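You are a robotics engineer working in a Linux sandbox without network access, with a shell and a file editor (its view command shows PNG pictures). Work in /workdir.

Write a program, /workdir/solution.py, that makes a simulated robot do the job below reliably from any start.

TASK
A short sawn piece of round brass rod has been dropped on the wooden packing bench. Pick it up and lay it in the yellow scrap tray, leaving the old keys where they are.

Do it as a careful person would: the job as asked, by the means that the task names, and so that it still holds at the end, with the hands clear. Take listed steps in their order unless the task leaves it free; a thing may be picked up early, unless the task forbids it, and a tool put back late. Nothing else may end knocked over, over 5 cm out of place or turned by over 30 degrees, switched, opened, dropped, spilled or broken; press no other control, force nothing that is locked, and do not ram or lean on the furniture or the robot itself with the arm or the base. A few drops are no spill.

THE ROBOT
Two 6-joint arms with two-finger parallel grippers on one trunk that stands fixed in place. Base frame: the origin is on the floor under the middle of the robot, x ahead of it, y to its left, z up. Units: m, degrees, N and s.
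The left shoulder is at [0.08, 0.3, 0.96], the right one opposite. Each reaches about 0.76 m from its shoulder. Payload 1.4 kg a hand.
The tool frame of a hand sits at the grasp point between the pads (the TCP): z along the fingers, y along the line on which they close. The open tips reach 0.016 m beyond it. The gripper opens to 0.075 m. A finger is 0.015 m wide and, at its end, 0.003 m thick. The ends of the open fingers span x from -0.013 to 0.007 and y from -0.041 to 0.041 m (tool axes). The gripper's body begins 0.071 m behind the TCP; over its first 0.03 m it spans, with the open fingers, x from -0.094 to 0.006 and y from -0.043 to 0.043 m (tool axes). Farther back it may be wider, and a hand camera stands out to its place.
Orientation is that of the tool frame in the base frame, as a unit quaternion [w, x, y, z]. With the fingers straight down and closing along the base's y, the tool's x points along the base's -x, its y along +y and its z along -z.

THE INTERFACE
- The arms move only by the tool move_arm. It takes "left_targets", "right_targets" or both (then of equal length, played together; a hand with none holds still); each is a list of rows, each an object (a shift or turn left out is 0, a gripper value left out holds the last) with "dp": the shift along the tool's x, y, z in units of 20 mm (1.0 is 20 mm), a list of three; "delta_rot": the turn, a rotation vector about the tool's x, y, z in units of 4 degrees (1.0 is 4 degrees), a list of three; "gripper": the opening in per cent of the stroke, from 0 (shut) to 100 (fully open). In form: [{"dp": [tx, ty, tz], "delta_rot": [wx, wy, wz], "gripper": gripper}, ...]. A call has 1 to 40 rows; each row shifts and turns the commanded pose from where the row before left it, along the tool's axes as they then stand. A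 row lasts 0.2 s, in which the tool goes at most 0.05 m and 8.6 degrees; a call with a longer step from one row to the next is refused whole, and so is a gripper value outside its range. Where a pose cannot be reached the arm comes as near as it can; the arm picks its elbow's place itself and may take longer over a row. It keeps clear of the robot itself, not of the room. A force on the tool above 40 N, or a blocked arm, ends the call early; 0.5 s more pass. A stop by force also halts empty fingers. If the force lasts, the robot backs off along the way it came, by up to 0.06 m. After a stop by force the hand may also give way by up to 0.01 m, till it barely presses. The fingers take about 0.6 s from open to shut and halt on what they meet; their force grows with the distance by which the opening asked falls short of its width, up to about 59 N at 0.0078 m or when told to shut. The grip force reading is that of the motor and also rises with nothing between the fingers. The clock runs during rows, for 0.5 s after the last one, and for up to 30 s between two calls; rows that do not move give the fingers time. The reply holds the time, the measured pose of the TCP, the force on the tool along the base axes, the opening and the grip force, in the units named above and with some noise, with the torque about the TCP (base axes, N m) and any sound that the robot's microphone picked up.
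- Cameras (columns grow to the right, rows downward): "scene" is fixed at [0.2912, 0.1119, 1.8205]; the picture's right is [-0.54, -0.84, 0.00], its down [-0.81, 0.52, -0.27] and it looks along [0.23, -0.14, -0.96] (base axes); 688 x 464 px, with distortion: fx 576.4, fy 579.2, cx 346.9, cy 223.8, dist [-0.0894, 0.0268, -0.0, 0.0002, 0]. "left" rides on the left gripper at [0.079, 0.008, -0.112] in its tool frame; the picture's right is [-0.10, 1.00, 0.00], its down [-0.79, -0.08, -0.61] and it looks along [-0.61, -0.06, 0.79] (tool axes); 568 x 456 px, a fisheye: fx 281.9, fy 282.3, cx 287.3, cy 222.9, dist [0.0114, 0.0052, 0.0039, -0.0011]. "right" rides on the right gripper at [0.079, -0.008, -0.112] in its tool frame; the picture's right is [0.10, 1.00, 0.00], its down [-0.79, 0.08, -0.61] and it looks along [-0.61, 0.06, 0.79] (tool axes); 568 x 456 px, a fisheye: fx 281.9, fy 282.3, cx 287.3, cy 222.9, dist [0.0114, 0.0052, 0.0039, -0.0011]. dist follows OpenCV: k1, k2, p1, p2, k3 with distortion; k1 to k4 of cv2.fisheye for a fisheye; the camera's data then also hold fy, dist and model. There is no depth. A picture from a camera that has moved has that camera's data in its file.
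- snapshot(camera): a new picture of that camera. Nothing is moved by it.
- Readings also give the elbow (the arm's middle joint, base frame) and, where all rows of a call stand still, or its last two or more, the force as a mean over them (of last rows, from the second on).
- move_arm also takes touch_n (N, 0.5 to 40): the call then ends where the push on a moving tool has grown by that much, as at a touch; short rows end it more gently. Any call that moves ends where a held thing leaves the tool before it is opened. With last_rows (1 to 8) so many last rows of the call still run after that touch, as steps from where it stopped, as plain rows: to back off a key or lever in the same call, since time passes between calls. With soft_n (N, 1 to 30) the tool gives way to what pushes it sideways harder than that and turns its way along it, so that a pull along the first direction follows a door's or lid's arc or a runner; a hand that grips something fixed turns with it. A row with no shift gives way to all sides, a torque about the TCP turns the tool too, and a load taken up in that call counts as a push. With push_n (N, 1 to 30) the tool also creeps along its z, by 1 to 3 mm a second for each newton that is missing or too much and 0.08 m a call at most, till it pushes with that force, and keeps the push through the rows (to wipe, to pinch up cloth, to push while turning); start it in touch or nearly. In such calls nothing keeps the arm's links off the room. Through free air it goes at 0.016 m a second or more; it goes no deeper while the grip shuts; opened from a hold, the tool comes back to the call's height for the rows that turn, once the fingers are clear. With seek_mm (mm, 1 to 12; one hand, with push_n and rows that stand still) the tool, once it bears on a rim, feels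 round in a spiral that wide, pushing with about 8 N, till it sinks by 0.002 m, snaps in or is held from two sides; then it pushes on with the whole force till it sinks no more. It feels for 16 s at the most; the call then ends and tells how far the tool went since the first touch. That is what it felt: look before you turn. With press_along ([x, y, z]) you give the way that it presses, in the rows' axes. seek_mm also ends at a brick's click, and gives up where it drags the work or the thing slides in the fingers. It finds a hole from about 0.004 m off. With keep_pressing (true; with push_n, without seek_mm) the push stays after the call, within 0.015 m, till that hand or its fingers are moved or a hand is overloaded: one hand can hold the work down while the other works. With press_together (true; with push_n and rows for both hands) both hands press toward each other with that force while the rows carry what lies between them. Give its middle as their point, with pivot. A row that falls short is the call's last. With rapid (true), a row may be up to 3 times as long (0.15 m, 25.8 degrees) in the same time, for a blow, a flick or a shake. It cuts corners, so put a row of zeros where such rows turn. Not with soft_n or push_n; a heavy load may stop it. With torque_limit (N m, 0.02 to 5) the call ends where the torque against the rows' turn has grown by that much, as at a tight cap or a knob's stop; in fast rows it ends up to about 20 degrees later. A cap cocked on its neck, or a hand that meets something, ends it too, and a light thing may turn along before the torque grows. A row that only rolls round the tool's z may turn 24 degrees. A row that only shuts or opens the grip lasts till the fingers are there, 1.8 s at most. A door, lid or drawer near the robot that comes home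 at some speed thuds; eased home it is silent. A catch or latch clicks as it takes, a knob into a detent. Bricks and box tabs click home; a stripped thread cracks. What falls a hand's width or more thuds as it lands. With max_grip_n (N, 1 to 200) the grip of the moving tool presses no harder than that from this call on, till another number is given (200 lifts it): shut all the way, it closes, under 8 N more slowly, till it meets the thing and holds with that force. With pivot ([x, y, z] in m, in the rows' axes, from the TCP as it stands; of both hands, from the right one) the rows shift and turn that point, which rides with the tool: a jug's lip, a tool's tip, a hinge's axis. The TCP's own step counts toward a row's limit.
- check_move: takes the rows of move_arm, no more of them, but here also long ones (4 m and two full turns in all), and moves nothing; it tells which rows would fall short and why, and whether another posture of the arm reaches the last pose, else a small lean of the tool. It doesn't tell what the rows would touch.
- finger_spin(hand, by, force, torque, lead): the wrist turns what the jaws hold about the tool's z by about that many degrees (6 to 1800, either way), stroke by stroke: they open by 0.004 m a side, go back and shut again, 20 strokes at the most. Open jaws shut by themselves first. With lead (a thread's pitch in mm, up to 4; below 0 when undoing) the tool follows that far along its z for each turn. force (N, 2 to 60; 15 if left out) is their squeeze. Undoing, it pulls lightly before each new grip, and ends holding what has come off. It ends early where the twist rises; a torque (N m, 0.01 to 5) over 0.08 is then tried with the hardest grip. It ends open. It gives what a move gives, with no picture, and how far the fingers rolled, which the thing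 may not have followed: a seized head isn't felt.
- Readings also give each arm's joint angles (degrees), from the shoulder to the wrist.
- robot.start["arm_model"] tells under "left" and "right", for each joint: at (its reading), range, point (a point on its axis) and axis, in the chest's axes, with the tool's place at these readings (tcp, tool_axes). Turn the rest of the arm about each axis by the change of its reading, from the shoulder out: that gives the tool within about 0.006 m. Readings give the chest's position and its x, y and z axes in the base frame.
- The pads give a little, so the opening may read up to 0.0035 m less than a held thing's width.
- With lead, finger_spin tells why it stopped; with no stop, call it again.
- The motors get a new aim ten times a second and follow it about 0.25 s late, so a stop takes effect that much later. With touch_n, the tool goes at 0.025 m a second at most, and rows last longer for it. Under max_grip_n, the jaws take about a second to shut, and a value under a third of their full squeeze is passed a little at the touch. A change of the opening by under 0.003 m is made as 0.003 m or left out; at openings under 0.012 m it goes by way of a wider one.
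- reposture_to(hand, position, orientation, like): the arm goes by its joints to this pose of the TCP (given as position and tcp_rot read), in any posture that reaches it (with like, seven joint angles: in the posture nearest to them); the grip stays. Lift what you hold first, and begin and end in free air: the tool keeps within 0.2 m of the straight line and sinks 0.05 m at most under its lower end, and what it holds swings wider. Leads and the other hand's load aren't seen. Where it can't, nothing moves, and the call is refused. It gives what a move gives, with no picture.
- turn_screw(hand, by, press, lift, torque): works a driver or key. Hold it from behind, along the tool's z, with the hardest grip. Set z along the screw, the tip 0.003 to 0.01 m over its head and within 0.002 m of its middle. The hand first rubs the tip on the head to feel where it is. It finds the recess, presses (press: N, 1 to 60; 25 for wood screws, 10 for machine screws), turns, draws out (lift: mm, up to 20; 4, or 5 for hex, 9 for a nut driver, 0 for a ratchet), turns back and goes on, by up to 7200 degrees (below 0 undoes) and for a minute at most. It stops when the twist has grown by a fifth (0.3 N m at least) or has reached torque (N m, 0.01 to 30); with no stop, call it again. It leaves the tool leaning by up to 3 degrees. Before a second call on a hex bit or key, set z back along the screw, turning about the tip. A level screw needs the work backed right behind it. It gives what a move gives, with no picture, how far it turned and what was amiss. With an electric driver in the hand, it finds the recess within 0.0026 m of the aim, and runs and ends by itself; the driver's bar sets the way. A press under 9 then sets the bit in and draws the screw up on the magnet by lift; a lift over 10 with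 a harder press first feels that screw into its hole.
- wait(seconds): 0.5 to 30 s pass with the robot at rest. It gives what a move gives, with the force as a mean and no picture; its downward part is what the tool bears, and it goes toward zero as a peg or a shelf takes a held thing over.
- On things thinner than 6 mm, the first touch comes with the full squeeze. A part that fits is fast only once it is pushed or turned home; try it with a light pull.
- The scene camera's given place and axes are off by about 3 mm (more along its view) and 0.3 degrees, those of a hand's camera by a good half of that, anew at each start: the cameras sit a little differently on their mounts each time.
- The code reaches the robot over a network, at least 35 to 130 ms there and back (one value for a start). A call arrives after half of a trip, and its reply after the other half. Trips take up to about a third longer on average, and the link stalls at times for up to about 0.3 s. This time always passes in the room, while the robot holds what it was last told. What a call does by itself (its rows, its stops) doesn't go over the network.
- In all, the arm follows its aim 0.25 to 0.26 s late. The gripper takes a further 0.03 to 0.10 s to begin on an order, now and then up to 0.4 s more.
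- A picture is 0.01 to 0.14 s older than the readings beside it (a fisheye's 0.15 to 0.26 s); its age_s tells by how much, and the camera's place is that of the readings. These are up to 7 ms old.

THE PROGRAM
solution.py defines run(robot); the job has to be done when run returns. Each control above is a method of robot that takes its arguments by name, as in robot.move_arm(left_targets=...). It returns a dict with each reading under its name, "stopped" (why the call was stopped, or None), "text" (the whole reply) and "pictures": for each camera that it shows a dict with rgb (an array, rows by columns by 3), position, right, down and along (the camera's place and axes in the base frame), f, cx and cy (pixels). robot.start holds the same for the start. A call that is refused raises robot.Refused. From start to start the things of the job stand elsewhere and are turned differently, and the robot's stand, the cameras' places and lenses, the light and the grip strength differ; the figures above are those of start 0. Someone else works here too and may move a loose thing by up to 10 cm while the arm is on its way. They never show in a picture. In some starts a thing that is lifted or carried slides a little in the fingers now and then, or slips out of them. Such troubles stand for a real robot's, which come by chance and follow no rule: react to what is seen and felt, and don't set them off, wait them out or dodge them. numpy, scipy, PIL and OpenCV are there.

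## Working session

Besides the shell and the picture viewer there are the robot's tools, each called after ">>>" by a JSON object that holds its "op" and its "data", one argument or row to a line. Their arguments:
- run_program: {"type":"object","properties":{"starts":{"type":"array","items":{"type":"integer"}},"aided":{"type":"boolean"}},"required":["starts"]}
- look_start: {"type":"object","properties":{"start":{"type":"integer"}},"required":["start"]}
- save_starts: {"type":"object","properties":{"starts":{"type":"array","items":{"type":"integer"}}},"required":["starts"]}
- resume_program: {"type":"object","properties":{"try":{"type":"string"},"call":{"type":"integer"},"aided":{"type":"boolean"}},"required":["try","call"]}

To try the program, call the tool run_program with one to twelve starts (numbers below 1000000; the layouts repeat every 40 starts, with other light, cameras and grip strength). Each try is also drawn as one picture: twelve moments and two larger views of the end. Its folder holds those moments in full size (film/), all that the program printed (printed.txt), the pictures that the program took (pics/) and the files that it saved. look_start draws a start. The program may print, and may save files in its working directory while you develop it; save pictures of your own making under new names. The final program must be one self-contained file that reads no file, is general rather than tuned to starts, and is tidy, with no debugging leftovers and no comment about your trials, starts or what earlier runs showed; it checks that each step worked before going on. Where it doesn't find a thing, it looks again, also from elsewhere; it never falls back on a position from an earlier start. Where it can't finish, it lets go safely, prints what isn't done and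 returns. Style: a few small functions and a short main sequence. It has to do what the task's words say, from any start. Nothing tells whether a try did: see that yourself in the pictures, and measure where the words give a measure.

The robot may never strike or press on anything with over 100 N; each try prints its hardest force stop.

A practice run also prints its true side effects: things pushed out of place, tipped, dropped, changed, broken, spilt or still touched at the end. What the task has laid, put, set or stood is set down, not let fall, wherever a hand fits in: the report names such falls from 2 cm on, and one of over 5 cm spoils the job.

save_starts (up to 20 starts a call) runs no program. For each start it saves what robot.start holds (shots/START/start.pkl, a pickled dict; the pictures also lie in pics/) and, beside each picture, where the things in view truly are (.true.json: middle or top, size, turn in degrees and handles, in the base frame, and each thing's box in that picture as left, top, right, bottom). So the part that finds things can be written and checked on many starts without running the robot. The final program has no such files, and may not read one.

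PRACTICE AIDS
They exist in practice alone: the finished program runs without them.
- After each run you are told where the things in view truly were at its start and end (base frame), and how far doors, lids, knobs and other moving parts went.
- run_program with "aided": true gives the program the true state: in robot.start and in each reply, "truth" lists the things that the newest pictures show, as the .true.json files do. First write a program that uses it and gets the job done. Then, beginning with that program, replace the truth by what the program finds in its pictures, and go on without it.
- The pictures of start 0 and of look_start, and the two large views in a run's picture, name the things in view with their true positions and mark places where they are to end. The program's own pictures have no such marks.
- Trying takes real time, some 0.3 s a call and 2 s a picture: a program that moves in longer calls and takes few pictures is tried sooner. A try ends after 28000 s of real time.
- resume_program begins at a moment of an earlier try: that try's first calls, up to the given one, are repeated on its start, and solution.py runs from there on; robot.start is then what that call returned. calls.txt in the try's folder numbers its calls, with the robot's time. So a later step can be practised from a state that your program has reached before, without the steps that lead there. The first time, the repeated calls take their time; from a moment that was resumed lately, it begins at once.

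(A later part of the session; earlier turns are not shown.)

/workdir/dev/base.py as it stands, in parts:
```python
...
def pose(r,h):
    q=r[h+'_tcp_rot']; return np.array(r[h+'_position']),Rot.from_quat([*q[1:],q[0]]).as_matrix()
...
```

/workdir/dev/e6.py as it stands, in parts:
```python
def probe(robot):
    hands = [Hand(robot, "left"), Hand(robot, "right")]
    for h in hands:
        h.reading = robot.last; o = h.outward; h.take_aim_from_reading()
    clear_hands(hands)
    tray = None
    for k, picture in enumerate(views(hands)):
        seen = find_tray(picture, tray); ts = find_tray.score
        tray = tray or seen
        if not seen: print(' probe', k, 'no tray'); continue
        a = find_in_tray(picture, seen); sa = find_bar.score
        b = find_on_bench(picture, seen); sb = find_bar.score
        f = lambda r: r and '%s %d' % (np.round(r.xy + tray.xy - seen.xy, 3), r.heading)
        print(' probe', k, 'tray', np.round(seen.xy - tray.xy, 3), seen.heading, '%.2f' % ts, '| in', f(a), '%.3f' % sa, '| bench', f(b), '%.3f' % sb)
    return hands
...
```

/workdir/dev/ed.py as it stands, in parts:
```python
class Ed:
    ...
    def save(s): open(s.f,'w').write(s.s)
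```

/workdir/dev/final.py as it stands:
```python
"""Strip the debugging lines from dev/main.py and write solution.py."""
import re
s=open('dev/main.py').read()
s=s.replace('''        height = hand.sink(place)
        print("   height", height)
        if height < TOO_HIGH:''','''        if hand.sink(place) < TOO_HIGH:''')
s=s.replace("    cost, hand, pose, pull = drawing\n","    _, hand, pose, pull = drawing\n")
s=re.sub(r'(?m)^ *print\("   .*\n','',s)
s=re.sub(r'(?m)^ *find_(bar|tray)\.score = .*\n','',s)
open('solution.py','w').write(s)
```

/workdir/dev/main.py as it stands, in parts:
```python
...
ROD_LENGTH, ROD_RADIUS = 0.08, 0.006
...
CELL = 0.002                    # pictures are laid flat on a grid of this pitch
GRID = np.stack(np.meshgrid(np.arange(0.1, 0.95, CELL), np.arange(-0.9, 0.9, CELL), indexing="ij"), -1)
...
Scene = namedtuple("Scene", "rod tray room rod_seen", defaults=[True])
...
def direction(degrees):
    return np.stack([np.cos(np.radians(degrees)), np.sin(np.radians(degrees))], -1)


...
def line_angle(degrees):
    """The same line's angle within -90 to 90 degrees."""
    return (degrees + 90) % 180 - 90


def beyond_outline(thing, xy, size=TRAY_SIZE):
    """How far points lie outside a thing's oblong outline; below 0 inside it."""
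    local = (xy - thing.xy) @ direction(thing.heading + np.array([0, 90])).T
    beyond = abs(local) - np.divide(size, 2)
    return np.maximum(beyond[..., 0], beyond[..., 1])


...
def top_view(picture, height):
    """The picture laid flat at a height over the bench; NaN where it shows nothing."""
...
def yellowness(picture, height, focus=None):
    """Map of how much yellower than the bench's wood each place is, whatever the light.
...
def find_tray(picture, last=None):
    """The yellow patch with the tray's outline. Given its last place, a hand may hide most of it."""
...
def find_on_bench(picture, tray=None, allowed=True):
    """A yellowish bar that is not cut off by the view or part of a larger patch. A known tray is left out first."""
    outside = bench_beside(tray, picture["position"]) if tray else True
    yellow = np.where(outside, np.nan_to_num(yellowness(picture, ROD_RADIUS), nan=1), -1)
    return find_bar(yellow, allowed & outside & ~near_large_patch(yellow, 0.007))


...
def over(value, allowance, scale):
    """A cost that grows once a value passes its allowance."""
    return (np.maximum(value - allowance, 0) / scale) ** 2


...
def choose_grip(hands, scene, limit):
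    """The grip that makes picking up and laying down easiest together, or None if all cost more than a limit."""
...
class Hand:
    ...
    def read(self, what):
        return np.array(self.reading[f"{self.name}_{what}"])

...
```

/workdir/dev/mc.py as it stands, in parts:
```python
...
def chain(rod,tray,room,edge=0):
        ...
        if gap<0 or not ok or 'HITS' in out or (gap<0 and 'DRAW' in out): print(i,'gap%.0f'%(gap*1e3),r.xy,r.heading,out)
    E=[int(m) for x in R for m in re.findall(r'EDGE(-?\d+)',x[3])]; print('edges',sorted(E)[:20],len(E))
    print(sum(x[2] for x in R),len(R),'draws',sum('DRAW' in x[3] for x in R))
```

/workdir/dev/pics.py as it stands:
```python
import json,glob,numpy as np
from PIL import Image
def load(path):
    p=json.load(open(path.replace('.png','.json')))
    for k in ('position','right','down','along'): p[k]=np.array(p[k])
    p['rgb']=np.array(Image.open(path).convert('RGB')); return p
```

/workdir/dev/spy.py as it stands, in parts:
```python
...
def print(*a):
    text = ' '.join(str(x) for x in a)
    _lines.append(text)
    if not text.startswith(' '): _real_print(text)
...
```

View /workdir/dev/o48.png

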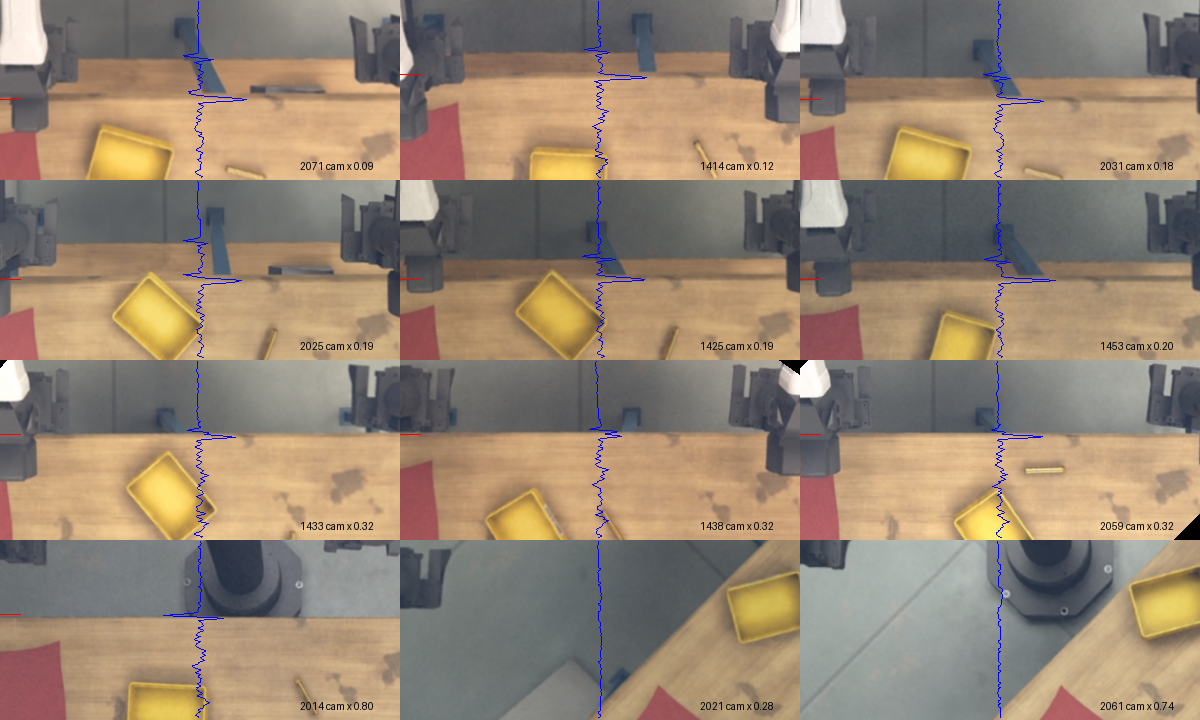

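```bash
cd /workdir && cat > dev/t49.py <<'E'
import sys,glob,json,re,pickle
from multiprocessing import Pool
from main import *
from pics import load
EDGE,R=pickle.load(open('/tmp/edges.pkl','rb'))
def outlines(p,th):
    brightness = np.log(np.nan_to_num(top_view(p, 0)).mean(-1) + 8)
    steps = cv2.morphologyEx(brightness, cv2.MORPH_GRADIENT, np.ones((3, 3))) > th
    _, outline, sizes, _ = cv2.connectedComponentsWithStats(np.uint8(steps))
    return steps & (sizes[outline, 2:4].max(-1) * CELL > 0.2)
TH=(0.05,0.06,0.07,0.08,0.1)
def job(a):
    s,f=a; cv2.setNumThreads(1); p=load(f); e=EDGE[s%40]
    yellow = cv2.medianBlur(np.nan_to_num(yellowness(p, 0), nan=-1), 5); bare=(yellow>-.15)&(yellow<.1)
    dt=lambda b: cv2.distanceTransform(np.uint8(b), cv2.DIST_L2, 3)*CELL
    d0=dt(bare); i=int(round((e-.1)/CELL)); edge=(i,slice(350,550)); inner=(slice(i+25,330),slice(300,600))
    o=[(d0[edge].max(),0)]
    for th in TH:
        d=dt(bare&~outlines(p,th)); o.append((d[edge].max(),((d[inner]<.012)&(d0[inner]>.03)).mean()))
    return s,np.array(o)
if __name__=='__main__':
    O=Pool(2).map(job,[(r[0],r[1]) for r in R if r[0]%40!=21]); A=np.array([o for s,o in O])
    for k,th in enumerate((None,)+TH):
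        print(th,'room at true edge mm: pct50/90/99/max',np.round(1e3*np.percentile(A[:,k,0],[50,90,99,100])),'n>20:',(A[:,k,0]>.02).sum(),' false obstacle share %: 50/90/max',np.round(100*np.percentile(A[:,k,1],[50,90,100]),1),O[A[:,k,1].argmax()][0],O[A[:,k,0].argmax()][0])
E
OMP_NUM_THREADS=1 python3 dev/t49.py
```

```text
None room at true edge mm: pct50/90/99/max [ 8. 44. 62. 76.] n>20: 48  false obstacle share %: 50/90/max [0. 0. 0.] 10 2071
0.05 room at true edge mm: pct50/90/99/max [0. 4. 6. 8.] n>20: 0  false obstacle share %: 50/90/max [ 3.2  7.2 11.2] 1034 1434
0.06 room at true edge mm: pct50/90/99/max [ 2.  4.  8. 10.] n>20: 0  false obstacle share %: 50/90/max [1.4 3.7 6.3] 2073 1434
0.07 room at true edge mm: pct50/90/99/max [ 2.  4. 11. 13.] n>20: 0  false obstacle share %: 50/90/max [0.4 2.9 5.7] 2006 1464
0.08 room at true edge mm: pct50/90/99/max [ 2.  6. 14. 30.] n>20: 1  false obstacle share %: 50/90/max [0.  2.1 4.2] 2051 2069
0.1 room at true edge mm: pct50/90/99/max [ 4. 23. 52. 69.] n>20: 20  false obstacle share %: 50/90/max [0.  1.1 3.2] 2035 2071
```

```bash
cd /workdir && python3 - <<'E'
import sys
sys.path.insert(0,'dev'); from ed import Ed; e=Ed()
e.rep('''def bare_room(picture, rod):
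    """A function that gives the distance from points to the nearest key or other thing, the rod apart."""
    yellow = cv2.medianBlur(np.nan_to_num(yellowness(picture, 0), nan=-1), 5)
    bare = (yellow > -0.15) & (yellow < 0.1) | (beyond_outline(rod, GRID, (ROD_LENGTH, 2 * ROD_RADIUS)) < 0.012)
''','''def long_outlines(picture):
    """Map of the sharp steps in brightness that are longer than a stain's, like the bench's edge over a shelf."""
    brightness = np.log(np.nan_to_num(top_view(picture, 0)).mean(-1) + 8)
    steps = cv2.morphologyEx(brightness, cv2.MORPH_GRADIENT, np.ones((3, 3))) > 0.075
    _, outline, sizes, _ = cv2.connectedComponentsWithStats(np.uint8(steps))
    return steps & (sizes[outline, cv2.CC_STAT_WIDTH] * CELL > 0.25)


def bare_room(picture, rod):
    """A function that gives the distance from points to the nearest edge, key or other thing, the rod apart."""
    yellow = cv2.medianBlur(np.nan_to_num(yellowness(picture, 0), nan=-1), 5)
    bare = (yellow > -0.15) & (yellow < 0.1) & ~long_outlines(picture)
    bare |= beyond_outline(rod, GRID, (ROD_LENGTH, 2 * ROD_RADIUS)) < 0.012
''')
e.rep('''    They keep well back from the front edge, since wood that shows below it looks like more bench.
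''','''    They keep well back from the front edge, so that the rod stays on the bench if it rolls.
''')
e.rep('''    # The rod's ends swing and shoot forward as it is turned, so they need room.
''','''    # The rod's ends swing and shoot forward as it is turned, hard enough to knock a light thing away.
''')
e.rep('''-0.05 * abs(np.sin(np.radians(skew))), 0.008)''','''-0.055 * abs(np.sin(np.radians(skew))) ** 0.5, 0.006)''')
e.save()
E
cat > dev/t50.py <<'E'
# plans on all saved overviews, with the given module
import sys,pickle,re,importlib
from multiprocessing import Pool
M=importlib.import_module(sys.argv[1]); globals().update({k:v for k,v in vars(M).items() if k[0]!='_'})
from pics import load
np.set_printoptions(precision=3,suppress=True,linewidth=200)
src=open('dev/mc.py').read(); exec(src[src.index("H=["):src.index("def job")])
EDGE,R=pickle.load(open('/tmp/edges.pkl','rb'))
def job(a):
    s,f=a; cv2.setNumThreads(1); p=load(f); tray=find_tray(p); rod=tray and find_on_bench(p,tray)
    if not rod: return s,None,'not seen'
    return s,*chain(rod,tray,bare_room(p,rod),EDGE[s%40])
if __name__=='__main__':
    O=sorted(Pool(2).map(job,[(r[0],r[1]) for r in R]),key=lambda o:(o[0]%40,o[0]))
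    open(f'/tmp/plans_{sys.argv[1]}.txt','w').write(''.join('%d %d %s %s\n'%(s%40,s,ok,out) for s,ok,out in O))
    T=' '.join(o[2] for o in O)
    print('ok',sum(bool(o[1]) for o in O),len(O),'draws',T.count('DRAW'),'edge',sorted(map(int,re.findall(r'EDGE(-?\d+)',T))),'tray',sorted(map(int,re.findall(r'TRAY(-?\d+)',T))))
    for s,ok,out in O:
        if not ok: print(s%40,s,out)
E
OMP_NUM_THREADS=1 timeout 570 python3 dev/t50.py main
```

```text
ok 160 164 draws 22 edge [102, 107, 107, 109, 109, 109, 109, 110, 110, 111, 111, 111, 111, 114, 116, 119, 119, 119, 119, 120, 120, 120, 120, 120, 121, 121, 121, 121, 121, 121, 122, 122, 122, 129] tray [46, 56, 57, 63, 66, 67, 71, 71, 72, 73, 73, 74, 75, 75, 76, 76, 76, 77, 77, 77, 78, 78, 79, 80, 80, 80, 81, 81, 82, 83, 84, 84, 85, 86]
2 2 not seen
9 9 not seen
10 10 not seen
14 14 not seen
```

```bash
cd /workdir && OMP_NUM_THREADS=1 timeout 570 python3 dev/t50.py main_v17
```

```text
ok 160 164 draws 22 edge [19, 65, 69, 70, 84, 97, 99, 100, 100, 102, 106, 107, 109, 109, 109, 110, 110, 110, 110, 110, 110, 110, 111, 111, 111, 111, 111, 111, 111, 111, 111, 112, 112, 112, 112, 119, 119, 119, 121] tray [50, 55, 59, 62, 63, 63, 64, 67, 68, 69, 70, 70, 71, 72, 72, 73, 73, 75, 76, 76, 76, 76, 78, 78, 78, 79, 80, 81, 81, 81, 82, 82, 84, 84, 85, 85, 86, 87, 97]
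2 2 not seen
9 9 not seen
10 10 not seen
14 14 not seen
```

```bash
cd /workdir && python3 - <<'E'
import re,pickle
A=open('/tmp/plans_main_v17.txt').read().splitlines(); B=open('/tmp/plans_main.txt').read().splitlines()
key=lambda l:re.findall(r'DRAW \w|\| [LR]|g-?\d+|w\d+|> T|> \[',l)
def big(a,b):
    a,b=key(a),key(b)
    if len(a)!=len(b): return True
    return any((abs(int(x[1:])-int(y[1:]))>6 if x[0]=='g' and y[0]=='g' else x!=y) for x,y in zip(a,b))
n=0
for a,b in zip(A,B):
    if big(a,b): n+=1; print('-',a[:190]); print('+',b[:190])
print(n)
EDGE,R=pickle.load(open('/tmp/edges.pkl','rb')); print([r[1] for r in R if r[0] in (2,9,10,14)])
E
```

```text
- 6 1006 True  | R 2.0 a40 b4 g30 s0 w70 > T 0.1 b0
+ 6 1006 True  | R 2.7 a40 b12 g15 s0 w70 > T 0.1 b0
- 6 2006 True  | R 2.0 a40 b4 g30 s0 w70 > T 0.1 b0
+ 6 2006 True  | R 2.7 a40 b12 g15 s0 w70 > T 0.1 b0
- 6 2046 True  | R 2.5 a40 b8 g25 s0 w70 > T 0.1 b0
+ 6 2046 True  | R 3.5 a40 b16 g10 s0 w70 > T 0.1 b0
- 9 1329 True  | DRAW L 0.0 b-47 d0.485 tip [30. -0.] | L 4.9 a35 b-16 g-23 s0 w70 > T 2.4 b-30
+ 9 1329 True  | DRAW L 0.0 b-47 d0.485 tip [30. -0.] | L 4.1 a40 b4 g41 s0 w70 > T 3.6 b-15
- 9 1489 True  | DRAW L 0.1 b-47 d0.496 tip [30. -3.] | L 4.9 a35 b-16 g-23 s0 w70 > T 2.4 b-30
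+ 9 1489 True  | DRAW L 0.1 b-47 d0.496 tip [30. -3.] | L 4.4 a40 b4 g41 s0 w70 > T 3.6 b-15
- 9 2049 True  | DRAW L 0.0 b-47 d0.485 tip [30. -0.] | L 4.9 a35 b-12 g-29 s0 w70 > T 2.4 b-30
+ 9 2049 True  | DRAW L 0.1 b-47 d0.491 tip [30. -3.] | L 4.1 a40 b4 g41 s0 w70 > T 3.6 b0
- 10 2050 True  | L 0.0 a30 b0 g0 s0 w70 > [0.56 0.04] EDGE112 TRAY76 5.6 b-15 | R 0.1 a40 b0 g0 s0 w70 > T 0.1 b0
+ 10 2050 True  | L 0.0 a30 b0 g0 s0 w70 > [0.57 0.04] EDGE122 TRAY71 6.5 b-15 | R 0.2 a40 b0 g-9 s0 w70 > T 0.1 b0
- 11 2011 True  | L 0.0 a35 b0 g2 s0 w70 > [0.56 0.02] EDGE110 TRAY76 4.7 b-15 | R 0.0 a35 b0 g5 s0 w70 > T 0.0 b0
+ 11 2011 True  | L 0.0 a35 b0 g-2 s0 w70 > [0.57 0.  ] EDGE120 TRAY66 4.9 b-15 | R 1.4 a35 b-4 g20 s0 w70 > T 0.0 b0
- 11 2051 True  | R 3.6 a40 b12 g21 s0 w70 > T 0.1 b0
+ 11 2051 True  | L 0.1 a35 b0 g1 s0 w70 > [0.57 0.  ] EDGE120 TRAY76 4.7 b-15 | R 0.5 a35 b-4 g10 s0 w70 > T 0.0 b0
- 13 2013 True  | L 10.0 a45 b-20 g-1 s20 w70 > [0.6  0.06] EDGE100 TRAY70 14.0 b0 | R 4.8 a40 b12 g-14 s10 w70 > T 0.9 b15
+ 13 2013 True  | L 10.0 a45 b-20 g-1 s20 w70 > T 14.1 b-30
- 14 1414 True  | L 0.0 a35 b0 g0 s0 w70 > [0.52 0.02] EDGE70 TRAY81 7.2 b-15 | R 0.0 a35 b0 g0 s0 w70 > T 3.0 b-30
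+ 14 1414 True  | L 0.0 a35 b0 g0 s0 w70 > T 8.9 b45
- 18 2018 True  | L 2.0 a40 b-8 g-12 s10 w70 > [0.57 0.02] EDGE119 TRAY68 13.8 b-15 | R 1.1 a35 b4 g-14 s0 w70 > T 7.6 b30
+ 18 2018 True  | L 2.0 a40 b-8 g-12 s10 w70 > [0.58 0.04] EDGE129 TRAY81 14.3 b-15 | R 0.1 a40 b0 g0 s0 w70 > T 8.4 b0
- 20 1020 True  | L 0.9 a10 b-8 g6 s0 w70 > T 0.5 b15
+ 20 1020 True  | L 4.5 a10 b-4 g1 s0 w45 > T 0.5 b15
- 20 1300 True  | L 1.9 a30 b0 g5 s-20 w70 > T 0.3 b15
+ 20 1300 True  | L 5.7 a20 b-12 g0 s10 w45 > T 0.5 b15
- 20 2060 True  | L 0.3 a10 b-4 g6 s0 w70 > T 1.0 b15
+ 20 2060 True  | L 3.6 a10 b-8 g6 s0 w45 > T 1.0 b15
- 22 1302 True  | R 1.5 a35 b-8 g-14 s0 w70 > T 0.1 b0
+ 22 1302 True  | R 3.5 a30 b-16 g0 s10 w70 > T 0.2 b-15
- 22 1542 True  | R 1.6 a35 b-8 g-19 s0 w70 > T 0.2 b-15
+ 22 1542 True  | R 2.7 a30 b-16 g0 s10 w70 > T 0.2 b-15
- 22 2022 True  | R 1.7 a35 b-8 g-18 s0 w70 > T 0.2 b0
+ 22 2022 True  | R 3.0 a30 b-16 g-3 s10 w70 > T 0.2 b-15
- 24 1304 True  | L 0.0 a35 b0 g3 s0 w70 > [0.56 0.04] EDGE110 TRAY70 7.8 b-15 | R 0.7 a40 b0 g-19 s0 w70 > T 0.8 b-15
+ 24 1304 True  | L 0.0 a35 b0 g3 s0 w70 > T 8.5 b-45
- 24 2064 True  | L 0.0 a35 b0 g0 s0 w70 > [0.56 0.06] EDGE110 TRAY82 8.2 b-15 | R 0.6 a40 b0 g-4 s10 w70 > T 0.1 b0
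+ 24 2064 True  | L 0.0 a35 b0 g0 s0 w70 > T 8.5 b-45
- 26 1466 True  | L 0.0 a30 b0 g0 s0 w70 > [0.52 0.1 ] EDGE65 TRAY85 5.2 b0 | R 0.1 a40 b0 g0 s0 w70 > T 0.1 b0
+ 26 1466 True  | L 0.0 a20 b0 g0 s0 w70 > [0.56 0.08] EDGE114 TRAY57 8.4 b-15 | R 2.4 a40 b4 g-19 s10 w70 > T 0.1 b0
- 26 2026 True  | L 0.0 a35 b0 g0 s0 w70 > [0.53 0.1 ] EDGE84 TRAY64 6.7 b0 | R 0.1 a40 b0 g0 s0 w70 > T 0.1 b0
+ 26 2026 True  | L 0.0 a35 b0 g0 s0 w70 > T 8.5 b45
- 29 2069 True  | DRAW L 0.4 b-53 d0.501 tip [30.  0.] | L 1.1 a40 b-4 g-21 s0 w70 > [0.57 0.04] EDGE69 TRAY97 6.8 b-15 | R 0.1 a40 b0 g0 s0 w70 > T 0.1 b0
+ 29 2069 True  | DRAW L 0.4 b-53 d0.501 tip [30.  0.] | R 5.6 a45 b0 g0 s20 w70 > T 3.1 b0
- 31 2071 True  | L 7.4 a40 b8 g45 s0 w70 > [ 0.52 -0.06] EDGE19 TRAY63 7.6 b-15 | R 0.0 a35 b0 g0 s0 w70 > T 0.3 b-15
+ 31 2071 True  | L 7.4 a40 b8 g45 s0 w70 > [0.61 0.02] EDGE109 TRAY77 9.3 b-15 | R 3.0 a40 b8 g-14 s10 w70 > T 0.7 b0
- 36 1436 True  | L 0.7 a35 b-4 g-17 s0 w70 > [ 0.55 -0.04] EDGE100 TRAY79 11.9 b-15 | R 0.5 a40 b0 g0 s10 w70 > T 6.6 b-30
+ 36 1436 True  | L 0.4 a40 b-4 g-7 s0 w70 > [ 0.56 -0.04] EDGE109 TRAY71 14.1 b-15 | R 0.5 a40 b0 g0 s10 w70 > T 6.6 b-30
- 39 1479 True  | L 9.1 a45 b-8 g-41 s10 w70 > [0.56 0.07] EDGE112 TRAY55 8.6 b0 | R 0.7 a40 b0 g-10 s10 w70 > T 0.1 b0
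+ 39 1479 True  | L 9.1 a45 b-8 g-41 s10 w70 > [0.57 0.06] EDGE120 TRAY46 9.3 b0 | R 1.9 a40 b4 g0 s10 w70 > T 0.1 b0
26
['runs/009_start10/pics/006_scene.png', 'runs/009_start14/pics/006_scene.png', 'runs/009_start2/pics/006_scene.png', 'runs/009_start9/pics/006_scene.png']
```

```bash
cd /workdir && python3 - <<'E'
import sys
sys.path.insert(0,'dev'); from ed import Ed; e=Ed()
e.rep('''    # The rod's ends swing and shoot forward as it is turned, hard enough to knock a light thing away.
''','''    # The rod's ends swing and shoot forward as it is turned, so they need room, above all from the light tray.
''')
e.rep('''    swing_cost = over(-scene.room(turned).min(1), -0.055 * abs(np.sin(np.radians(skew))) ** 0.5, 0.006)
''','''    swing, tray_gap = abs(np.sin(np.radians(skew))), abs(beyond_outline(scene.tray, turned)).min(1)
    swing_cost = over(-scene.room(turned).min(1), -0.05 * swing, 0.008) + over(-tray_gap, -0.06 * swing ** 0.5, 0.005)
''')
e.save()
E
cat > dev/t51.py <<'E'
import sys,importlib
from pics import load
for m in ('main_v17','main'):
    M=importlib.import_module(m); globals().update({k:v for k,v in vars(M).items() if k[0]!='_'})
    H=[type('H',(),dict(shoulder=np.array([.06,s]),name=n)) for s,n in((.3,'L'),(-.3,'R'))]
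    p=load('runs/043_start2071/pics/035_scene.png'); tray=find_tray(p); rod=find_on_bench(p,tray); sc=Scene(rod,tray,bare_room(p,rod))
    g=choose_grip(H,sc,np.inf); e=g.pose[:2]+(g.offset+.04)*direction(g.pose[3])
    print(m,g.hand.name,round(g.cost,1),np.round(g.pose,3),g.offset,g.opening,'skew',round(line_angle(g.pose[3]-rod.heading)),'end gap',round(float(beyond_outline(tray,e)),3))
E
OMP_NUM_THREADS=1 python3 dev/t51.py; OMP_NUM_THREADS=1 timeout 500 python3 dev/t50.py main | cut -c1-400; python3 - <<'E'
import re,pickle
A=open('/tmp/plans_main_v17.txt').read().splitlines(); B=open('/tmp/plans_main.txt').read().splitlines()
key=lambda l:re.findall(r'DRAW \w|\| [LR]|g-?\d+|w\d+|> T|> \[',l)
def big(a,b):
    a,b=key(a),key(b)
    if len(a)!=len(b): return True
    return any((abs(int(x[1:])-int(y[1:]))>6 if x[0]=='g' and y[0]=='g' else x!=y) for x,y in zip(a,b))
for a,b in zip(A,B):
    if big(a,b): print('+',b[:170])
E
```

```text
main_v17 R 0.9 [ 0.528 -0.056  0.897 12.27  35.     0.   ] 0.01 0.07 skew -13 end gap 0.011
main R 1.4 [ 0.527 -0.058  0.897 22.27  40.     0.   ] 0.01 0.07 skew -3 end gap 0.016
ok 160 164 draws 22 edge [102, 107, 107, 109, 109, 109, 109, 110, 110, 111, 111, 111, 111, 114, 116, 119, 119, 119, 119, 120, 120, 120, 120, 121, 121, 121, 121, 121, 121, 122, 122, 122, 129] tray [46, 56, 57, 63, 66, 67, 71, 71, 72, 73, 73, 74, 75, 75, 76, 76, 77, 77, 77, 78, 78, 79, 80, 80, 80, 81, 81, 82, 83, 84, 84, 85, 86]
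2 2 not seen
9 9 not seen
10 10 not seen
14 14 not seen
+ 9 1329 True  | DRAW L 0.0 b-47 d0.485 tip [30. -0.] | L 4.0 a40 b4 g41 s0 w70 > T 3.6 b-15
+ 9 1489 True  | DRAW L 0.1 b-47 d0.496 tip [30. -3.] | L 5.3 a30 b-20 g-13 s0 w70 > T 2.3 b-30
+ 9 2049 True  | DRAW L 0.1 b-47 d0.491 tip [30. -3.] | L 4.1 a40 b4 g41 s0 w70 > T 3.6 b0
+ 10 2050 True  | L 0.0 a30 b0 g0 s0 w70 > [0.57 0.04] EDGE122 TRAY71 6.5 b-15 | R 0.2 a40 b0 g-9 s0 w70 > T 0.1 b0
+ 13 2013 True  | L 10.0 a45 b-20 g-1 s20 w70 > T 14.1 b-30
+ 14 1414 True  | L 0.0 a35 b0 g0 s0 w70 > T 8.9 b45
+ 18 2018 True  | L 2.0 a40 b-8 g-12 s10 w70 > [0.58 0.04] EDGE129 TRAY81 14.3 b-15 | R 0.1 a40 b0 g0 s0 w70 > T 8.4 b0
+ 20 1020 True  | L 4.2 a10 b-4 g6 s0 w45 > T 0.5 b15
+ 20 1300 True  | L 4.3 a10 b-4 g10 s0 w45 > T 0.9 b15
+ 20 2060 True  | L 3.5 a20 b-4 g-13 s0 w45 > T 0.5 b15
+ 22 1302 True  | R 3.5 a30 b-16 g0 s10 w70 > T 0.2 b-15
+ 22 1342 True  | R 2.7 a30 b-16 g-3 s10 w70 > T 0.2 b-15
+ 22 1542 True  | R 2.7 a30 b-16 g0 s10 w70 > T 0.2 b-15
+ 22 2022 True  | R 3.0 a30 b-16 g-3 s10 w70 > T 0.2 b-15
+ 24 1304 True  | L 0.0 a35 b0 g3 s0 w70 > T 8.5 b-45
+ 24 2064 True  | L 0.0 a35 b0 g0 s0 w70 > T 8.5 b-45
+ 26 1466 True  | L 0.0 a20 b0 g0 s0 w70 > [0.56 0.08] EDGE114 TRAY57 8.4 b-15 | R 2.4 a40 b4 g-19 s10 w70 > T 0.1 b0
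+ 26 2026 True  | L 0.0 a35 b0 g0 s0 w70 > T 8.5 b45
+ 29 2069 True  | DRAW L 0.4 b-53 d0.501 tip [30.  0.] | R 5.6 a45 b0 g0 s20 w70 > T 3.1 b0
+ 31 2071 True  | L 7.4 a40 b8 g45 s0 w70 > [0.61 0.02] EDGE109 TRAY77 9.3 b-15 | R 3.0 a40 b8 g-14 s10 w70 > T 0.7 b0
+ 36 1436 True  | L 0.4 a40 b-4 g-7 s0 w70 > [ 0.56 -0.04] EDGE109 TRAY71 14.1 b-15 | R 0.5 a40 b0 g0 s10 w70 > T 6.6 b-30
+ 39 1479 True  | L 9.1 a45 b-8 g-41 s10 w70 > [0.57 0.06] EDGE120 TRAY46 9.3 b0 | R 1.9 a40 b4 g0 s10 w70 > T 0.1 b0
```

```bash
cd /workdir && cp dev/main.py dev/main_v18.py && python3 dev/final.py && cp solution.py dev/final_v4.py && awk 'length>120' solution.py; grep -n 'print\|\.score =\|truth\|open(' solution.py; python3 -c "import ast;ast.parse(open('solution.py').read())"; wc -l solution.py
```

```text
738:                print("Done: the rod lies in the yellow tray.")
749:            print(f"Setback: {setback}.")
751:            print(f"Giving up: {impasse}.")
753:    print("Not done: the rod has not been seen lying in the yellow tray.")
753 solution.py
```

>>> {"op": "run_program", "data": {
  "starts": [2076,2077,2078,2079,2080,2081,2082,2083,2084,2085,2086,2087]
}}

```text
start 2076: the program ran to its end; ended at 93 s after 47 calls; force stops 0; side effects: none; picture: runs/048_start2076/film.png
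truly, at the start (base frame, m): plug follower middle [0.6, 0.134, 0.886], turned -133.0 degrees; brass scrap tray top [0.675, -0.068, 0.883], turned -99.0 degrees; shop rag middle [0.652, -0.451, 0.881], its own corners [[0.5, -0.335, 0.881], [0.533, -0.593, 0.881], [0.794, -0.563, 0.881], [0.762, -0.306, 0.883]], 100% lying open; old key middle [0.705, 0.331, 0.881], turned -100.0 degrees; polishing cloth middle [0.6, 0.551, 0.881], its own corners [[0.448, 0.627, 0.881], [0.449, 0.623, 0.883], [0.749, 0.623, 0.883], [0.749, 0.624, 0.881]], 52% lying open; brass scrap tray middle [0.675, -0.068, 0.895], turned -99.0 degrees; old key middle [0.755, 0.351, 0.881], turned -108.0 degrees; old key middle [0.77, -0.249, 0.881], turned -76.0 degrees; old key middle [0.82, -0.229, 0.881], turned -65.0 degrees
truly, at the end (base frame, m): plug follower middle [0.716, -0.087, 0.889], turned -99.0 degrees; brass scrap tray top [0.677, -0.068, 0.883], turned -99.0 degrees; shop rag middle [0.652, -0.451, 0.881], its own corners [[0.5, -0.335, 0.881], [0.533, -0.593, 0.881], [0.794, -0.563, 0.881], [0.762, -0.306, 0.883]], 100% lying open; polishing cloth middle [0.6, 0.551, 0.881], its own corners [[0.448, 0.627, 0.881], [0.449, 0.623, 0.883], [0.749, 0.623, 0.883], [0.749, 0.624, 0.881]], 52% lying open; old key middle [0.705, 0.331, 0.881], turned -100.0 degrees; brass scrap tray middle [0.677, -0.068, 0.895], turned -99.0 degrees
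Done: the rod lies in the yellow tray.

start 2077: the program ran to its end; ended at 96 s after 52 calls; force stops 0; side effects: none; picture: runs/048_start2077/film.png
truly, at the start (base frame, m): plug follower middle [0.631, 0.102, 0.886], turned -126.0 degrees; brass scrap tray top [0.711, -0.111, 0.883], turned -164.0 degrees; polishing cloth middle [0.6, 0.501, 0.881], its own corners [[0.448, 0.577, 0.881], [0.449, 0.573, 0.883], [0.749, 0.573, 0.883], [0.749, 0.574, 0.881]], 52% lying open; shop rag middle [0.652, -0.501, 0.881], its own corners [[0.5, -0.385, 0.881], [0.533, -0.643, 0.881], [0.794, -0.613, 0.881], [0.762, -0.356, 0.883]], 100% lying open; brass scrap tray middle [0.711, -0.111, 0.895], turned -164.0 degrees; old key middle [0.77, -0.299, 0.881], turned -76.0 degrees; old key middle [0.77, 0.24, 0.881], turned -100.0 degrees; old key middle [0.82, -0.279, 0.881], turned -65.0 degrees; old key middle [0.82, 0.26, 0.881], turned -108.0 degrees
truly, at the end (base frame, m): plug follower middle [0.711, -0.112, 0.889], turned -154.0 degrees; brass scrap tray top [0.714, -0.11, 0.883], turned -164.0 degrees; polishing cloth middle [0.6, 0.501, 0.881], its own corners [[0.448, 0.577, 0.881], [0.449, 0.573, 0.883], [0.749, 0.573, 0.883], [0.749, 0.574, 0.881]], 52% lying open; shop rag middle [0.652, -0.501, 0.881], its own corners [[0.5, -0.385, 0.881], [0.533, -0.643, 0.881], [0.794, -0.613, 0.881], [0.762, -0.356, 0.883]], 100% lying open; brass scrap tray middle [0.714, -0.11, 0.895], turned -164.0 degrees
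Done: the rod lies in the yellow tray.

start 2078: the program ran to its end; ended at 78 s after 41 calls; force stops 0; side effects: none; picture: runs/048_start2078/film.png
truly, at the start (base frame, m): plug follower middle [0.634, 0.027, 0.886], turned 33.0 degrees; brass scrap tray top [0.645, -0.137, 0.883], turned -149.0 degrees; shop rag middle [0.652, -0.451, 0.881], its own corners [[0.5, -0.335, 0.881], [0.533, -0.593, 0.881], [0.794, -0.563, 0.881], [0.762, -0.306, 0.883]], 100% lying open; brass scrap tray middle [0.645, -0.137, 0.895], turned -149.0 degrees; polishing cloth middle [0.6, 0.551, 0.881], its own corners [[0.448, 0.627, 0.881], [0.449, 0.623, 0.883], [0.749, 0.623, 0.883], [0.749, 0.624, 0.881]], 52% lying open; old key middle [0.77, -0.249, 0.881], turned -76.0 degrees; old key middle [0.77, 0.251, 0.881], turned -100.0 degrees; old key middle [0.82, 0.271, 0.881], turned -108.0 degrees; old key middle [0.82, -0.229, 0.881], turned -65.0 degrees
truly, at the end (base frame, m): plug follower middle [0.651, -0.136, 0.889], turned 27.0 degrees; brass scrap tray top [0.651, -0.141, 0.883], turned -149.0 degrees; brass scrap tray middle [0.651, -0.141, 0.895], turned -149.0 degrees; shop rag middle [0.652, -0.451, 0.881], its own corners [[0.5, -0.335, 0.881], [0.533, -0.593, 0.881], [0.794, -0.563, 0.881], [0.762, -0.306, 0.883]], 100% lying open; polishing cloth middle [0.6, 0.551, 0.881], its own corners [[0.448, 0.627, 0.881], [0.449, 0.623, 0.883], [0.749, 0.623, 0.883], [0.749, 0.624, 0.881]], 52% lying open
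Setback: the right hand missed the rod or caught something else with it.
Done: the rod lies in the yellow tray.

start 2079: the program ran to its end; ended at 47 s after 28 calls; force stops 0; side effects: none; picture: runs/048_start2079/film.png
truly, at the start (base frame, m): plug follower middle [0.665, 0.056, 0.886], turned 50.0 degrees; brass scrap tray top [0.571, -0.096, 0.883], turned 55.0 degrees; brass scrap tray middle [0.571, -0.096, 0.895], turned 55.0 degrees; polishing cloth middle [0.6, 0.501, 0.881], its own corners [[0.448, 0.577, 0.881], [0.449, 0.573, 0.883], [0.749, 0.573, 0.883], [0.749, 0.574, 0.881]], 52% lying open; old key middle [0.702, 0.281, 0.881], turned -100.0 degrees; shop rag middle [0.652, -0.501, 0.881], its own corners [[0.5, -0.385, 0.881], [0.533, -0.643, 0.881], [0.794, -0.613, 0.881], [0.762, -0.356, 0.883]], 100% lying open; old key middle [0.752, 0.301, 0.881], turned -108.0 degrees; old key middle [0.77, -0.299, 0.881], turned -76.0 degrees; old key middle [0.82, -0.279, 0.881], turned -65.0 degrees
truly, at the end (base frame, m): plug follower middle [0.584, -0.075, 0.889], turned -26.0 degrees; brass scrap tray top [0.571, -0.096, 0.883], turned 55.0 degrees; brass scrap tray middle [0.571, -0.096, 0.895], turned 55.0 degrees; polishing cloth middle [0.6, 0.501, 0.881], its own corners [[0.448, 0.577, 0.881], [0.449, 0.573, 0.883], [0.749, 0.573, 0.883], [0.749, 0.574, 0.881]], 52% lying open; old key middle [0.702, 0.281, 0.881], turned -100.0 degrees; shop rag middle [0.652, -0.501, 0.881], its own corners [[0.5, -0.385, 0.881], [0.533, -0.643, 0.881], [0.794, -0.613, 0.881], [0.762, -0.356, 0.883]], 100% lying open; old key middle [0.752, 0.301, 0.881], turned -108.0 degrees
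Done: the rod lies in the yellow tray.

start 2080: the program ran to its end; ended at 77 s after 41 calls; force stops 0; side effects: none; picture: runs/048_start2080/film.png
truly, at the start (base frame, m): plug follower middle [0.733, 0.085, 0.886], turned -45.0 degrees; brass scrap tray top [0.583, -0.079, 0.883], turned 109.0 degrees; brass scrap tray middle [0.583, -0.079, 0.895], turned 109.0 degrees; shop rag middle [0.652, -0.451, 0.881], its own corners [[0.5, -0.335, 0.881], [0.533, -0.593, 0.881], [0.794, -0.563, 0.881], [0.762, -0.306, 0.883]], 100% lying open; polishing cloth middle [0.6, 0.551, 0.881], its own corners [[0.448, 0.627, 0.881], [0.449, 0.623, 0.883], [0.749, 0.623, 0.883], [0.749, 0.624, 0.881]], 52% lying open; old key middle [0.77, -0.249, 0.881], turned -76.0 degrees; old key middle [0.82, -0.229, 0.881], turned -65.0 degrees
truly, at the end (base frame, m): plug follower middle [0.613, -0.069, 0.889], turned -70.0 degrees; brass scrap tray top [0.582, -0.08, 0.883], turned 109.0 degrees; brass scrap tray middle [0.582, -0.08, 0.895], turned 109.0 degrees; shop rag middle [0.652, -0.451, 0.881], its own corners [[0.5, -0.335, 0.881], [0.533, -0.593, 0.881], [0.794, -0.563, 0.881], [0.762, -0.306, 0.883]], 100% lying open; polishing cloth middle [0.6, 0.551, 0.881], its own corners [[0.448, 0.627, 0.881], [0.449, 0.623, 0.883], [0.749, 0.623, 0.883], [0.749, 0.624, 0.881]], 52% lying open
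Done: the rod lies in the yellow tray.

start 2081: the program ran to its end; ended at 81 s after 41 calls; force stops 0; side effects: none; picture: runs/048_start2081/film.png
truly, at the start (base frame, m): plug follower middle [0.516, 0.151, 0.886], turned 31.0 degrees; brass scrap tray top [0.627, -0.089, 0.883], turned 96.0 degrees; shop rag middle [0.652, -0.451, 0.881], its own corners [[0.5, -0.335, 0.881], [0.533, -0.593, 0.881], [0.794, -0.563, 0.881], [0.762, -0.306, 0.883]], 100% lying open; brass scrap tray middle [0.627, -0.089, 0.895], turned 96.0 degrees; polishing cloth middle [0.6, 0.551, 0.881], its own corners [[0.448, 0.627, 0.881], [0.449, 0.623, 0.883], [0.749, 0.623, 0.883], [0.749, 0.624, 0.881]], 52% lying open; old key middle [0.77, -0.249, 0.881], turned -76.0 degrees; old key middle [0.82, -0.229, 0.881], turned -65.0 degrees; old key middle [0.832, 0.331, 0.881], turned -100.0 degrees
truly, at the end (base frame, m): plug follower middle [0.657, -0.098, 0.889], turned 95.0 degrees; brass scrap tray top [0.635, -0.086, 0.883], turned 95.0 degrees; shop rag middle [0.652, -0.451, 0.881], its own corners [[0.5, -0.335, 0.881], [0.533, -0.593, 0.881], [0.794, -0.563, 0.881], [0.762, -0.306, 0.883]], 100% lying open; brass scrap tray middle [0.635, -0.086, 0.895], turned 95.0 degrees; polishing cloth middle [0.6, 0.551, 0.881], its own corners [[0.448, 0.627, 0.881], [0.449, 0.623, 0.883], [0.749, 0.623, 0.883], [0.749, 0.624, 0.881]], 52% lying open
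Setback: the right hand missed the rod or caught something else with it.
Done: the rod lies in the yellow tray.

start 2082: the program ran to its end; ended at 70 s after 36 calls; force stops 0; side effects: none; picture: runs/048_start2082/film.png
truly, at the start (base frame, m): plug follower middle [0.59, 0.301, 0.886], turned -145.0 degrees; brass scrap tray top [0.519, -0.092, 0.883], turned -109.0 degrees; brass scrap tray middle [0.519, -0.092, 0.895], turned -109.0 degrees; shop rag middle [0.652, -0.401, 0.881], its own corners [[0.5, -0.285, 0.881], [0.533, -0.543, 0.881], [0.794, -0.513, 0.881], [0.762, -0.256, 0.883]], 100% lying open; polishing cloth middle [0.6, 0.601, 0.881], its own corners [[0.448, 0.677, 0.881], [0.449, 0.673, 0.883], [0.749, 0.673, 0.883], [0.749, 0.674, 0.881]], 52% lying open; old key middle [0.77, -0.199, 0.881], turned -76.0 degrees; old key middle [0.795, 0.381, 0.881], turned -100.0 degrees; old key middle [0.82, -0.179, 0.881], turned -65.0 degrees
truly, at the end (base frame, m): plug follower middle [0.554, -0.078, 0.889], turned 74.0 degrees; brass scrap tray top [0.518, -0.092, 0.883], turned -109.0 degrees; brass scrap tray middle [0.518, -0.092, 0.895], turned -109.0 degrees; shop rag middle [0.652, -0.401, 0.881], its own corners [[0.5, -0.285, 0.881], [0.533, -0.543, 0.881], [0.794, -0.513, 0.881], [0.762, -0.256, 0.883]], 100% lying open; polishing cloth middle [0.6, 0.601, 0.881], its own corners [[0.448, 0.677, 0.881], [0.449, 0.673, 0.883], [0.749, 0.673, 0.883], [0.749, 0.674, 0.881]], 52% lying open
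Setback: the rod is no longer where it was.
Done: the rod lies in the yellow tray.

start 2083: the program ran to its end; ended at 49 s after 28 calls; force stops 0; side effects: none; picture: runs/048_start2083/film.png
truly, at the start (base frame, m): plug follower middle [0.592, 0.004, 0.886], turned -57.0 degrees; brass scrap tray top [0.664, -0.133, 0.883], turned -23.0 degrees; brass scrap tray middle [0.664, -0.133, 0.895], turned -23.0 degrees; polishing cloth middle [0.65, 0.501, 0.881], its own corners [[0.498, 0.577, 0.881], [0.499, 0.573, 0.883], [0.799, 0.573, 0.883], [0.799, 0.574, 0.881]], 52% lying open; shop rag middle [0.702, -0.501, 0.881], its own corners [[0.55, -0.385, 0.881], [0.583, -0.643, 0.881], [0.844, -0.613, 0.881], [0.812, -0.356, 0.883]], 100% lying open; old key middle [0.82, -0.299, 0.881], turned -76.0 degrees; old key middle [0.82, 0.213, 0.881], turned -100.0 degrees
truly, at the end (base frame, m): plug follower middle [0.673, -0.13, 0.889], turned -21.0 degrees; brass scrap tray top [0.664, -0.138, 0.883], turned -22.0 degrees; brass scrap tray middle [0.664, -0.138, 0.895], turned -22.0 degrees; polishing cloth middle [0.65, 0.501, 0.881], its own corners [[0.498, 0.577, 0.881], [0.499, 0.573, 0.883], [0.799, 0.573, 0.883], [0.799, 0.574, 0.881]], 52% lying open; shop rag middle [0.702, -0.501, 0.881], its own corners [[0.55, -0.385, 0.881], [0.583, -0.643, 0.881], [0.844, -0.613, 0.881], [0.812, -0.356, 0.883]], 100% lying open
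Done: the rod lies in the yellow tray.

start 2084: the program ran to its end; ended at 48 s after 28 calls; force stops 0; side effects: none; picture: runs/048_start2084/film.png
truly, at the start (base frame, m): plug follower middle [0.507, 0.232, 0.886], turned -54.0 degrees; brass scrap tray top [0.562, 0.062, 0.883], turned 165.0 degrees; shop rag middle [0.652, -0.401, 0.881], its own corners [[0.5, -0.285, 0.881], [0.533, -0.543, 0.881], [0.794, -0.513, 0.881], [0.762, -0.256, 0.883]], 100% lying open; brass scrap tray middle [0.562, 0.062, 0.895], turned 165.0 degrees; old key middle [0.707, 0.381, 0.881], turned -100.0 degrees; polishing cloth middle [0.6, 0.601, 0.881], its own corners [[0.448, 0.677, 0.881], [0.449, 0.673, 0.883], [0.749, 0.673, 0.883], [0.749, 0.674, 0.881]], 52% lying open; old key middle [0.757, 0.401, 0.881], turned -108.0 degrees; old key middle [0.77, -0.199, 0.881], turned -76.0 degrees; old key middle [0.82, -0.179, 0.881], turned -65.0 degrees
truly, at the end (base frame, m): plug follower middle [0.567, 0.068, 0.889], turned -6.0 degrees; brass scrap tray top [0.562, 0.062, 0.883], turned 165.0 degrees; brass scrap tray middle [0.562, 0.062, 0.895], turned 165.0 degrees; shop rag middle [0.652, -0.401, 0.881], its own corners [[0.5, -0.285, 0.881], [0.533, -0.543, 0.881], [0.794, -0.513, 0.881], [0.762, -0.256, 0.883]], 100% lying open; old key middle [0.707, 0.381, 0.881], turned -100.0 degrees; polishing cloth middle [0.6, 0.601, 0.881], its own corners [[0.448, 0.677, 0.881], [0.449, 0.673, 0.883], [0.749, 0.673, 0.883], [0.749, 0.674, 0.881]], 52% lying open
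Done: the rod lies in the yellow tray.

start 2085: the program ran to its end; ended at 145 s after 72 calls; force stops 0; side effects: none; picture: runs/048_start2085/film.png
truly, at the start (base frame, m): plug follower middle [0.81, 0.083, 0.886], turned 157.0 degrees; brass scrap tray top [0.692, -0.193, 0.883], turned 87.0 degrees; brass scrap tray middle [0.692, -0.193, 0.895], turned 87.0 degrees; polishing cloth middle [0.65, 0.501, 0.881], its own corners [[0.498, 0.577, 0.881], [0.499, 0.573, 0.883], [0.799, 0.573, 0.883], [0.799, 0.574, 0.881]], 52% lying open; shop rag middle [0.702, -0.501, 0.881], its own corners [[0.55, -0.385, 0.881], [0.583, -0.643, 0.881], [0.844, -0.613, 0.881], [0.812, -0.356, 0.883]], 100% lying open; old key middle [0.82, -0.299, 0.881], turned -76.0 degrees; old key middle [0.848, 0.281, 0.881], turned -100.0 degrees
truly, at the end (base frame, m): plug follower middle [0.695, -0.223, 0.889], turned 179.0 degrees; brass scrap tray top [0.696, -0.192, 0.883], turned 87.0 degrees; brass scrap tray middle [0.696, -0.192, 0.895], turned 87.0 degrees; polishing cloth middle [0.65, 0.501, 0.881], its own corners [[0.498, 0.577, 0.881], [0.499, 0.573, 0.883], [0.799, 0.573, 0.883], [0.799, 0.574, 0.881]], 52% lying open; shop rag middle [0.702, -0.501, 0.881], its own corners [[0.55, -0.385, 0.881], [0.583, -0.643, 0.881], [0.844, -0.613, 0.881], [0.812, -0.356, 0.883]], 100% lying open
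Done: the rod lies in the yellow tray.

start 2086: the program ran to its end; ended at 80 s after 40 calls; force stops 0; side effects: none; picture: runs/048_start2086/film.png
truly, at the start (base frame, m): plug follower middle [0.529, 0.04, 0.886], turned -46.0 degrees; brass scrap tray top [0.545, -0.192, 0.883], turned 83.0 degrees; brass scrap tray middle [0.545, -0.192, 0.895], turned 83.0 degrees; polishing cloth middle [0.6, 0.501, 0.881], its own corners [[0.448, 0.577, 0.881], [0.449, 0.573, 0.883], [0.749, 0.573, 0.883], [0.749, 0.574, 0.881]], 52% lying open; shop rag middle [0.652, -0.501, 0.881], its own corners [[0.5, -0.385, 0.881], [0.533, -0.643, 0.881], [0.794, -0.613, 0.881], [0.762, -0.356, 0.883]], 100% lying open; old key middle [0.77, -0.299, 0.881], turned -76.0 degrees; old key middle [0.77, 0.222, 0.881], turned -100.0 degrees; old key middle [0.82, -0.279, 0.881], turned -65.0 degrees; old key middle [0.82, 0.242, 0.881], turned -108.0 degrees
truly, at the end (base frame, m): plug follower middle [0.559, -0.188, 0.889], turned 73.0 degrees; brass scrap tray top [0.545, -0.192, 0.883], turned 83.0 degrees; brass scrap tray middle [0.545, -0.192, 0.895], turned 83.0 degrees; polishing cloth middle [0.6, 0.501, 0.881], its own corners [[0.448, 0.577, 0.881], [0.449, 0.573, 0.883], [0.749, 0.573, 0.883], [0.749, 0.574, 0.881]], 52% lying open; shop rag middle [0.652, -0.501, 0.881], its own corners [[0.5, -0.385, 0.881], [0.533, -0.643, 0.881], [0.794, -0.613, 0.881], [0.762, -0.356, 0.883]], 100% lying open
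Setback: a move of the right arm ended early (stopped in row 8 (right hand): the held thing left the tool; the commanded pose is now the measured one).
Done: the rod lies in the yellow tray.

start 2087: the program ran to its end; ended at 127 s after 62 calls; force stops 0; side effects: none; picture: runs/048_start2087/film.png
truly, at the start (base frame, m): plug follower middle [0.701, 0.157, 0.886], turned 156.0 degrees; brass scrap tray top [0.62, -0.082, 0.883], turned -42.0 degrees; shop rag middle [0.652, -0.451, 0.881], its own corners [[0.5, -0.335, 0.881], [0.533, -0.593, 0.881], [0.794, -0.563, 0.881], [0.762, -0.306, 0.883]], 100% lying open; brass scrap tray middle [0.62, -0.082, 0.895], turned -42.0 degrees; polishing cloth middle [0.6, 0.551, 0.881], its own corners [[0.448, 0.627, 0.881], [0.449, 0.623, 0.883], [0.749, 0.623, 0.883], [0.749, 0.624, 0.881]], 52% lying open; old key middle [0.77, -0.249, 0.881], turned -76.0 degrees; old key middle [0.82, -0.229, 0.881], turned -65.0 degrees; old key middle [0.83, 0.331, 0.881], turned -100.0 degrees
truly, at the end (base frame, m): plug follower middle [0.619, -0.089, 0.889], turned 128.0 degrees; brass scrap tray top [0.626, -0.088, 0.883], turned -42.0 degrees; shop rag middle [0.652, -0.451, 0.881], its own corners [[0.5, -0.335, 0.881], [0.533, -0.593, 0.881], [0.794, -0.563, 0.881], [0.762, -0.306, 0.883]], 100% lying open; brass scrap tray middle [0.626, -0.088, 0.895], turned -42.0 degrees; polishing cloth middle [0.6, 0.551, 0.881], its own corners [[0.448, 0.627, 0.881], [0.449, 0.623, 0.883], [0.749, 0.623, 0.883], [0.749, 0.624, 0.881]], 52% lying open
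Setback: the rod is no longer where it was.
Setback: a move of the left arm ended early (stopped in row 9 (left hand): the held thing left the tool; the commanded pose is now the measured one).
Done: the rod lies in the yellow tray.
```

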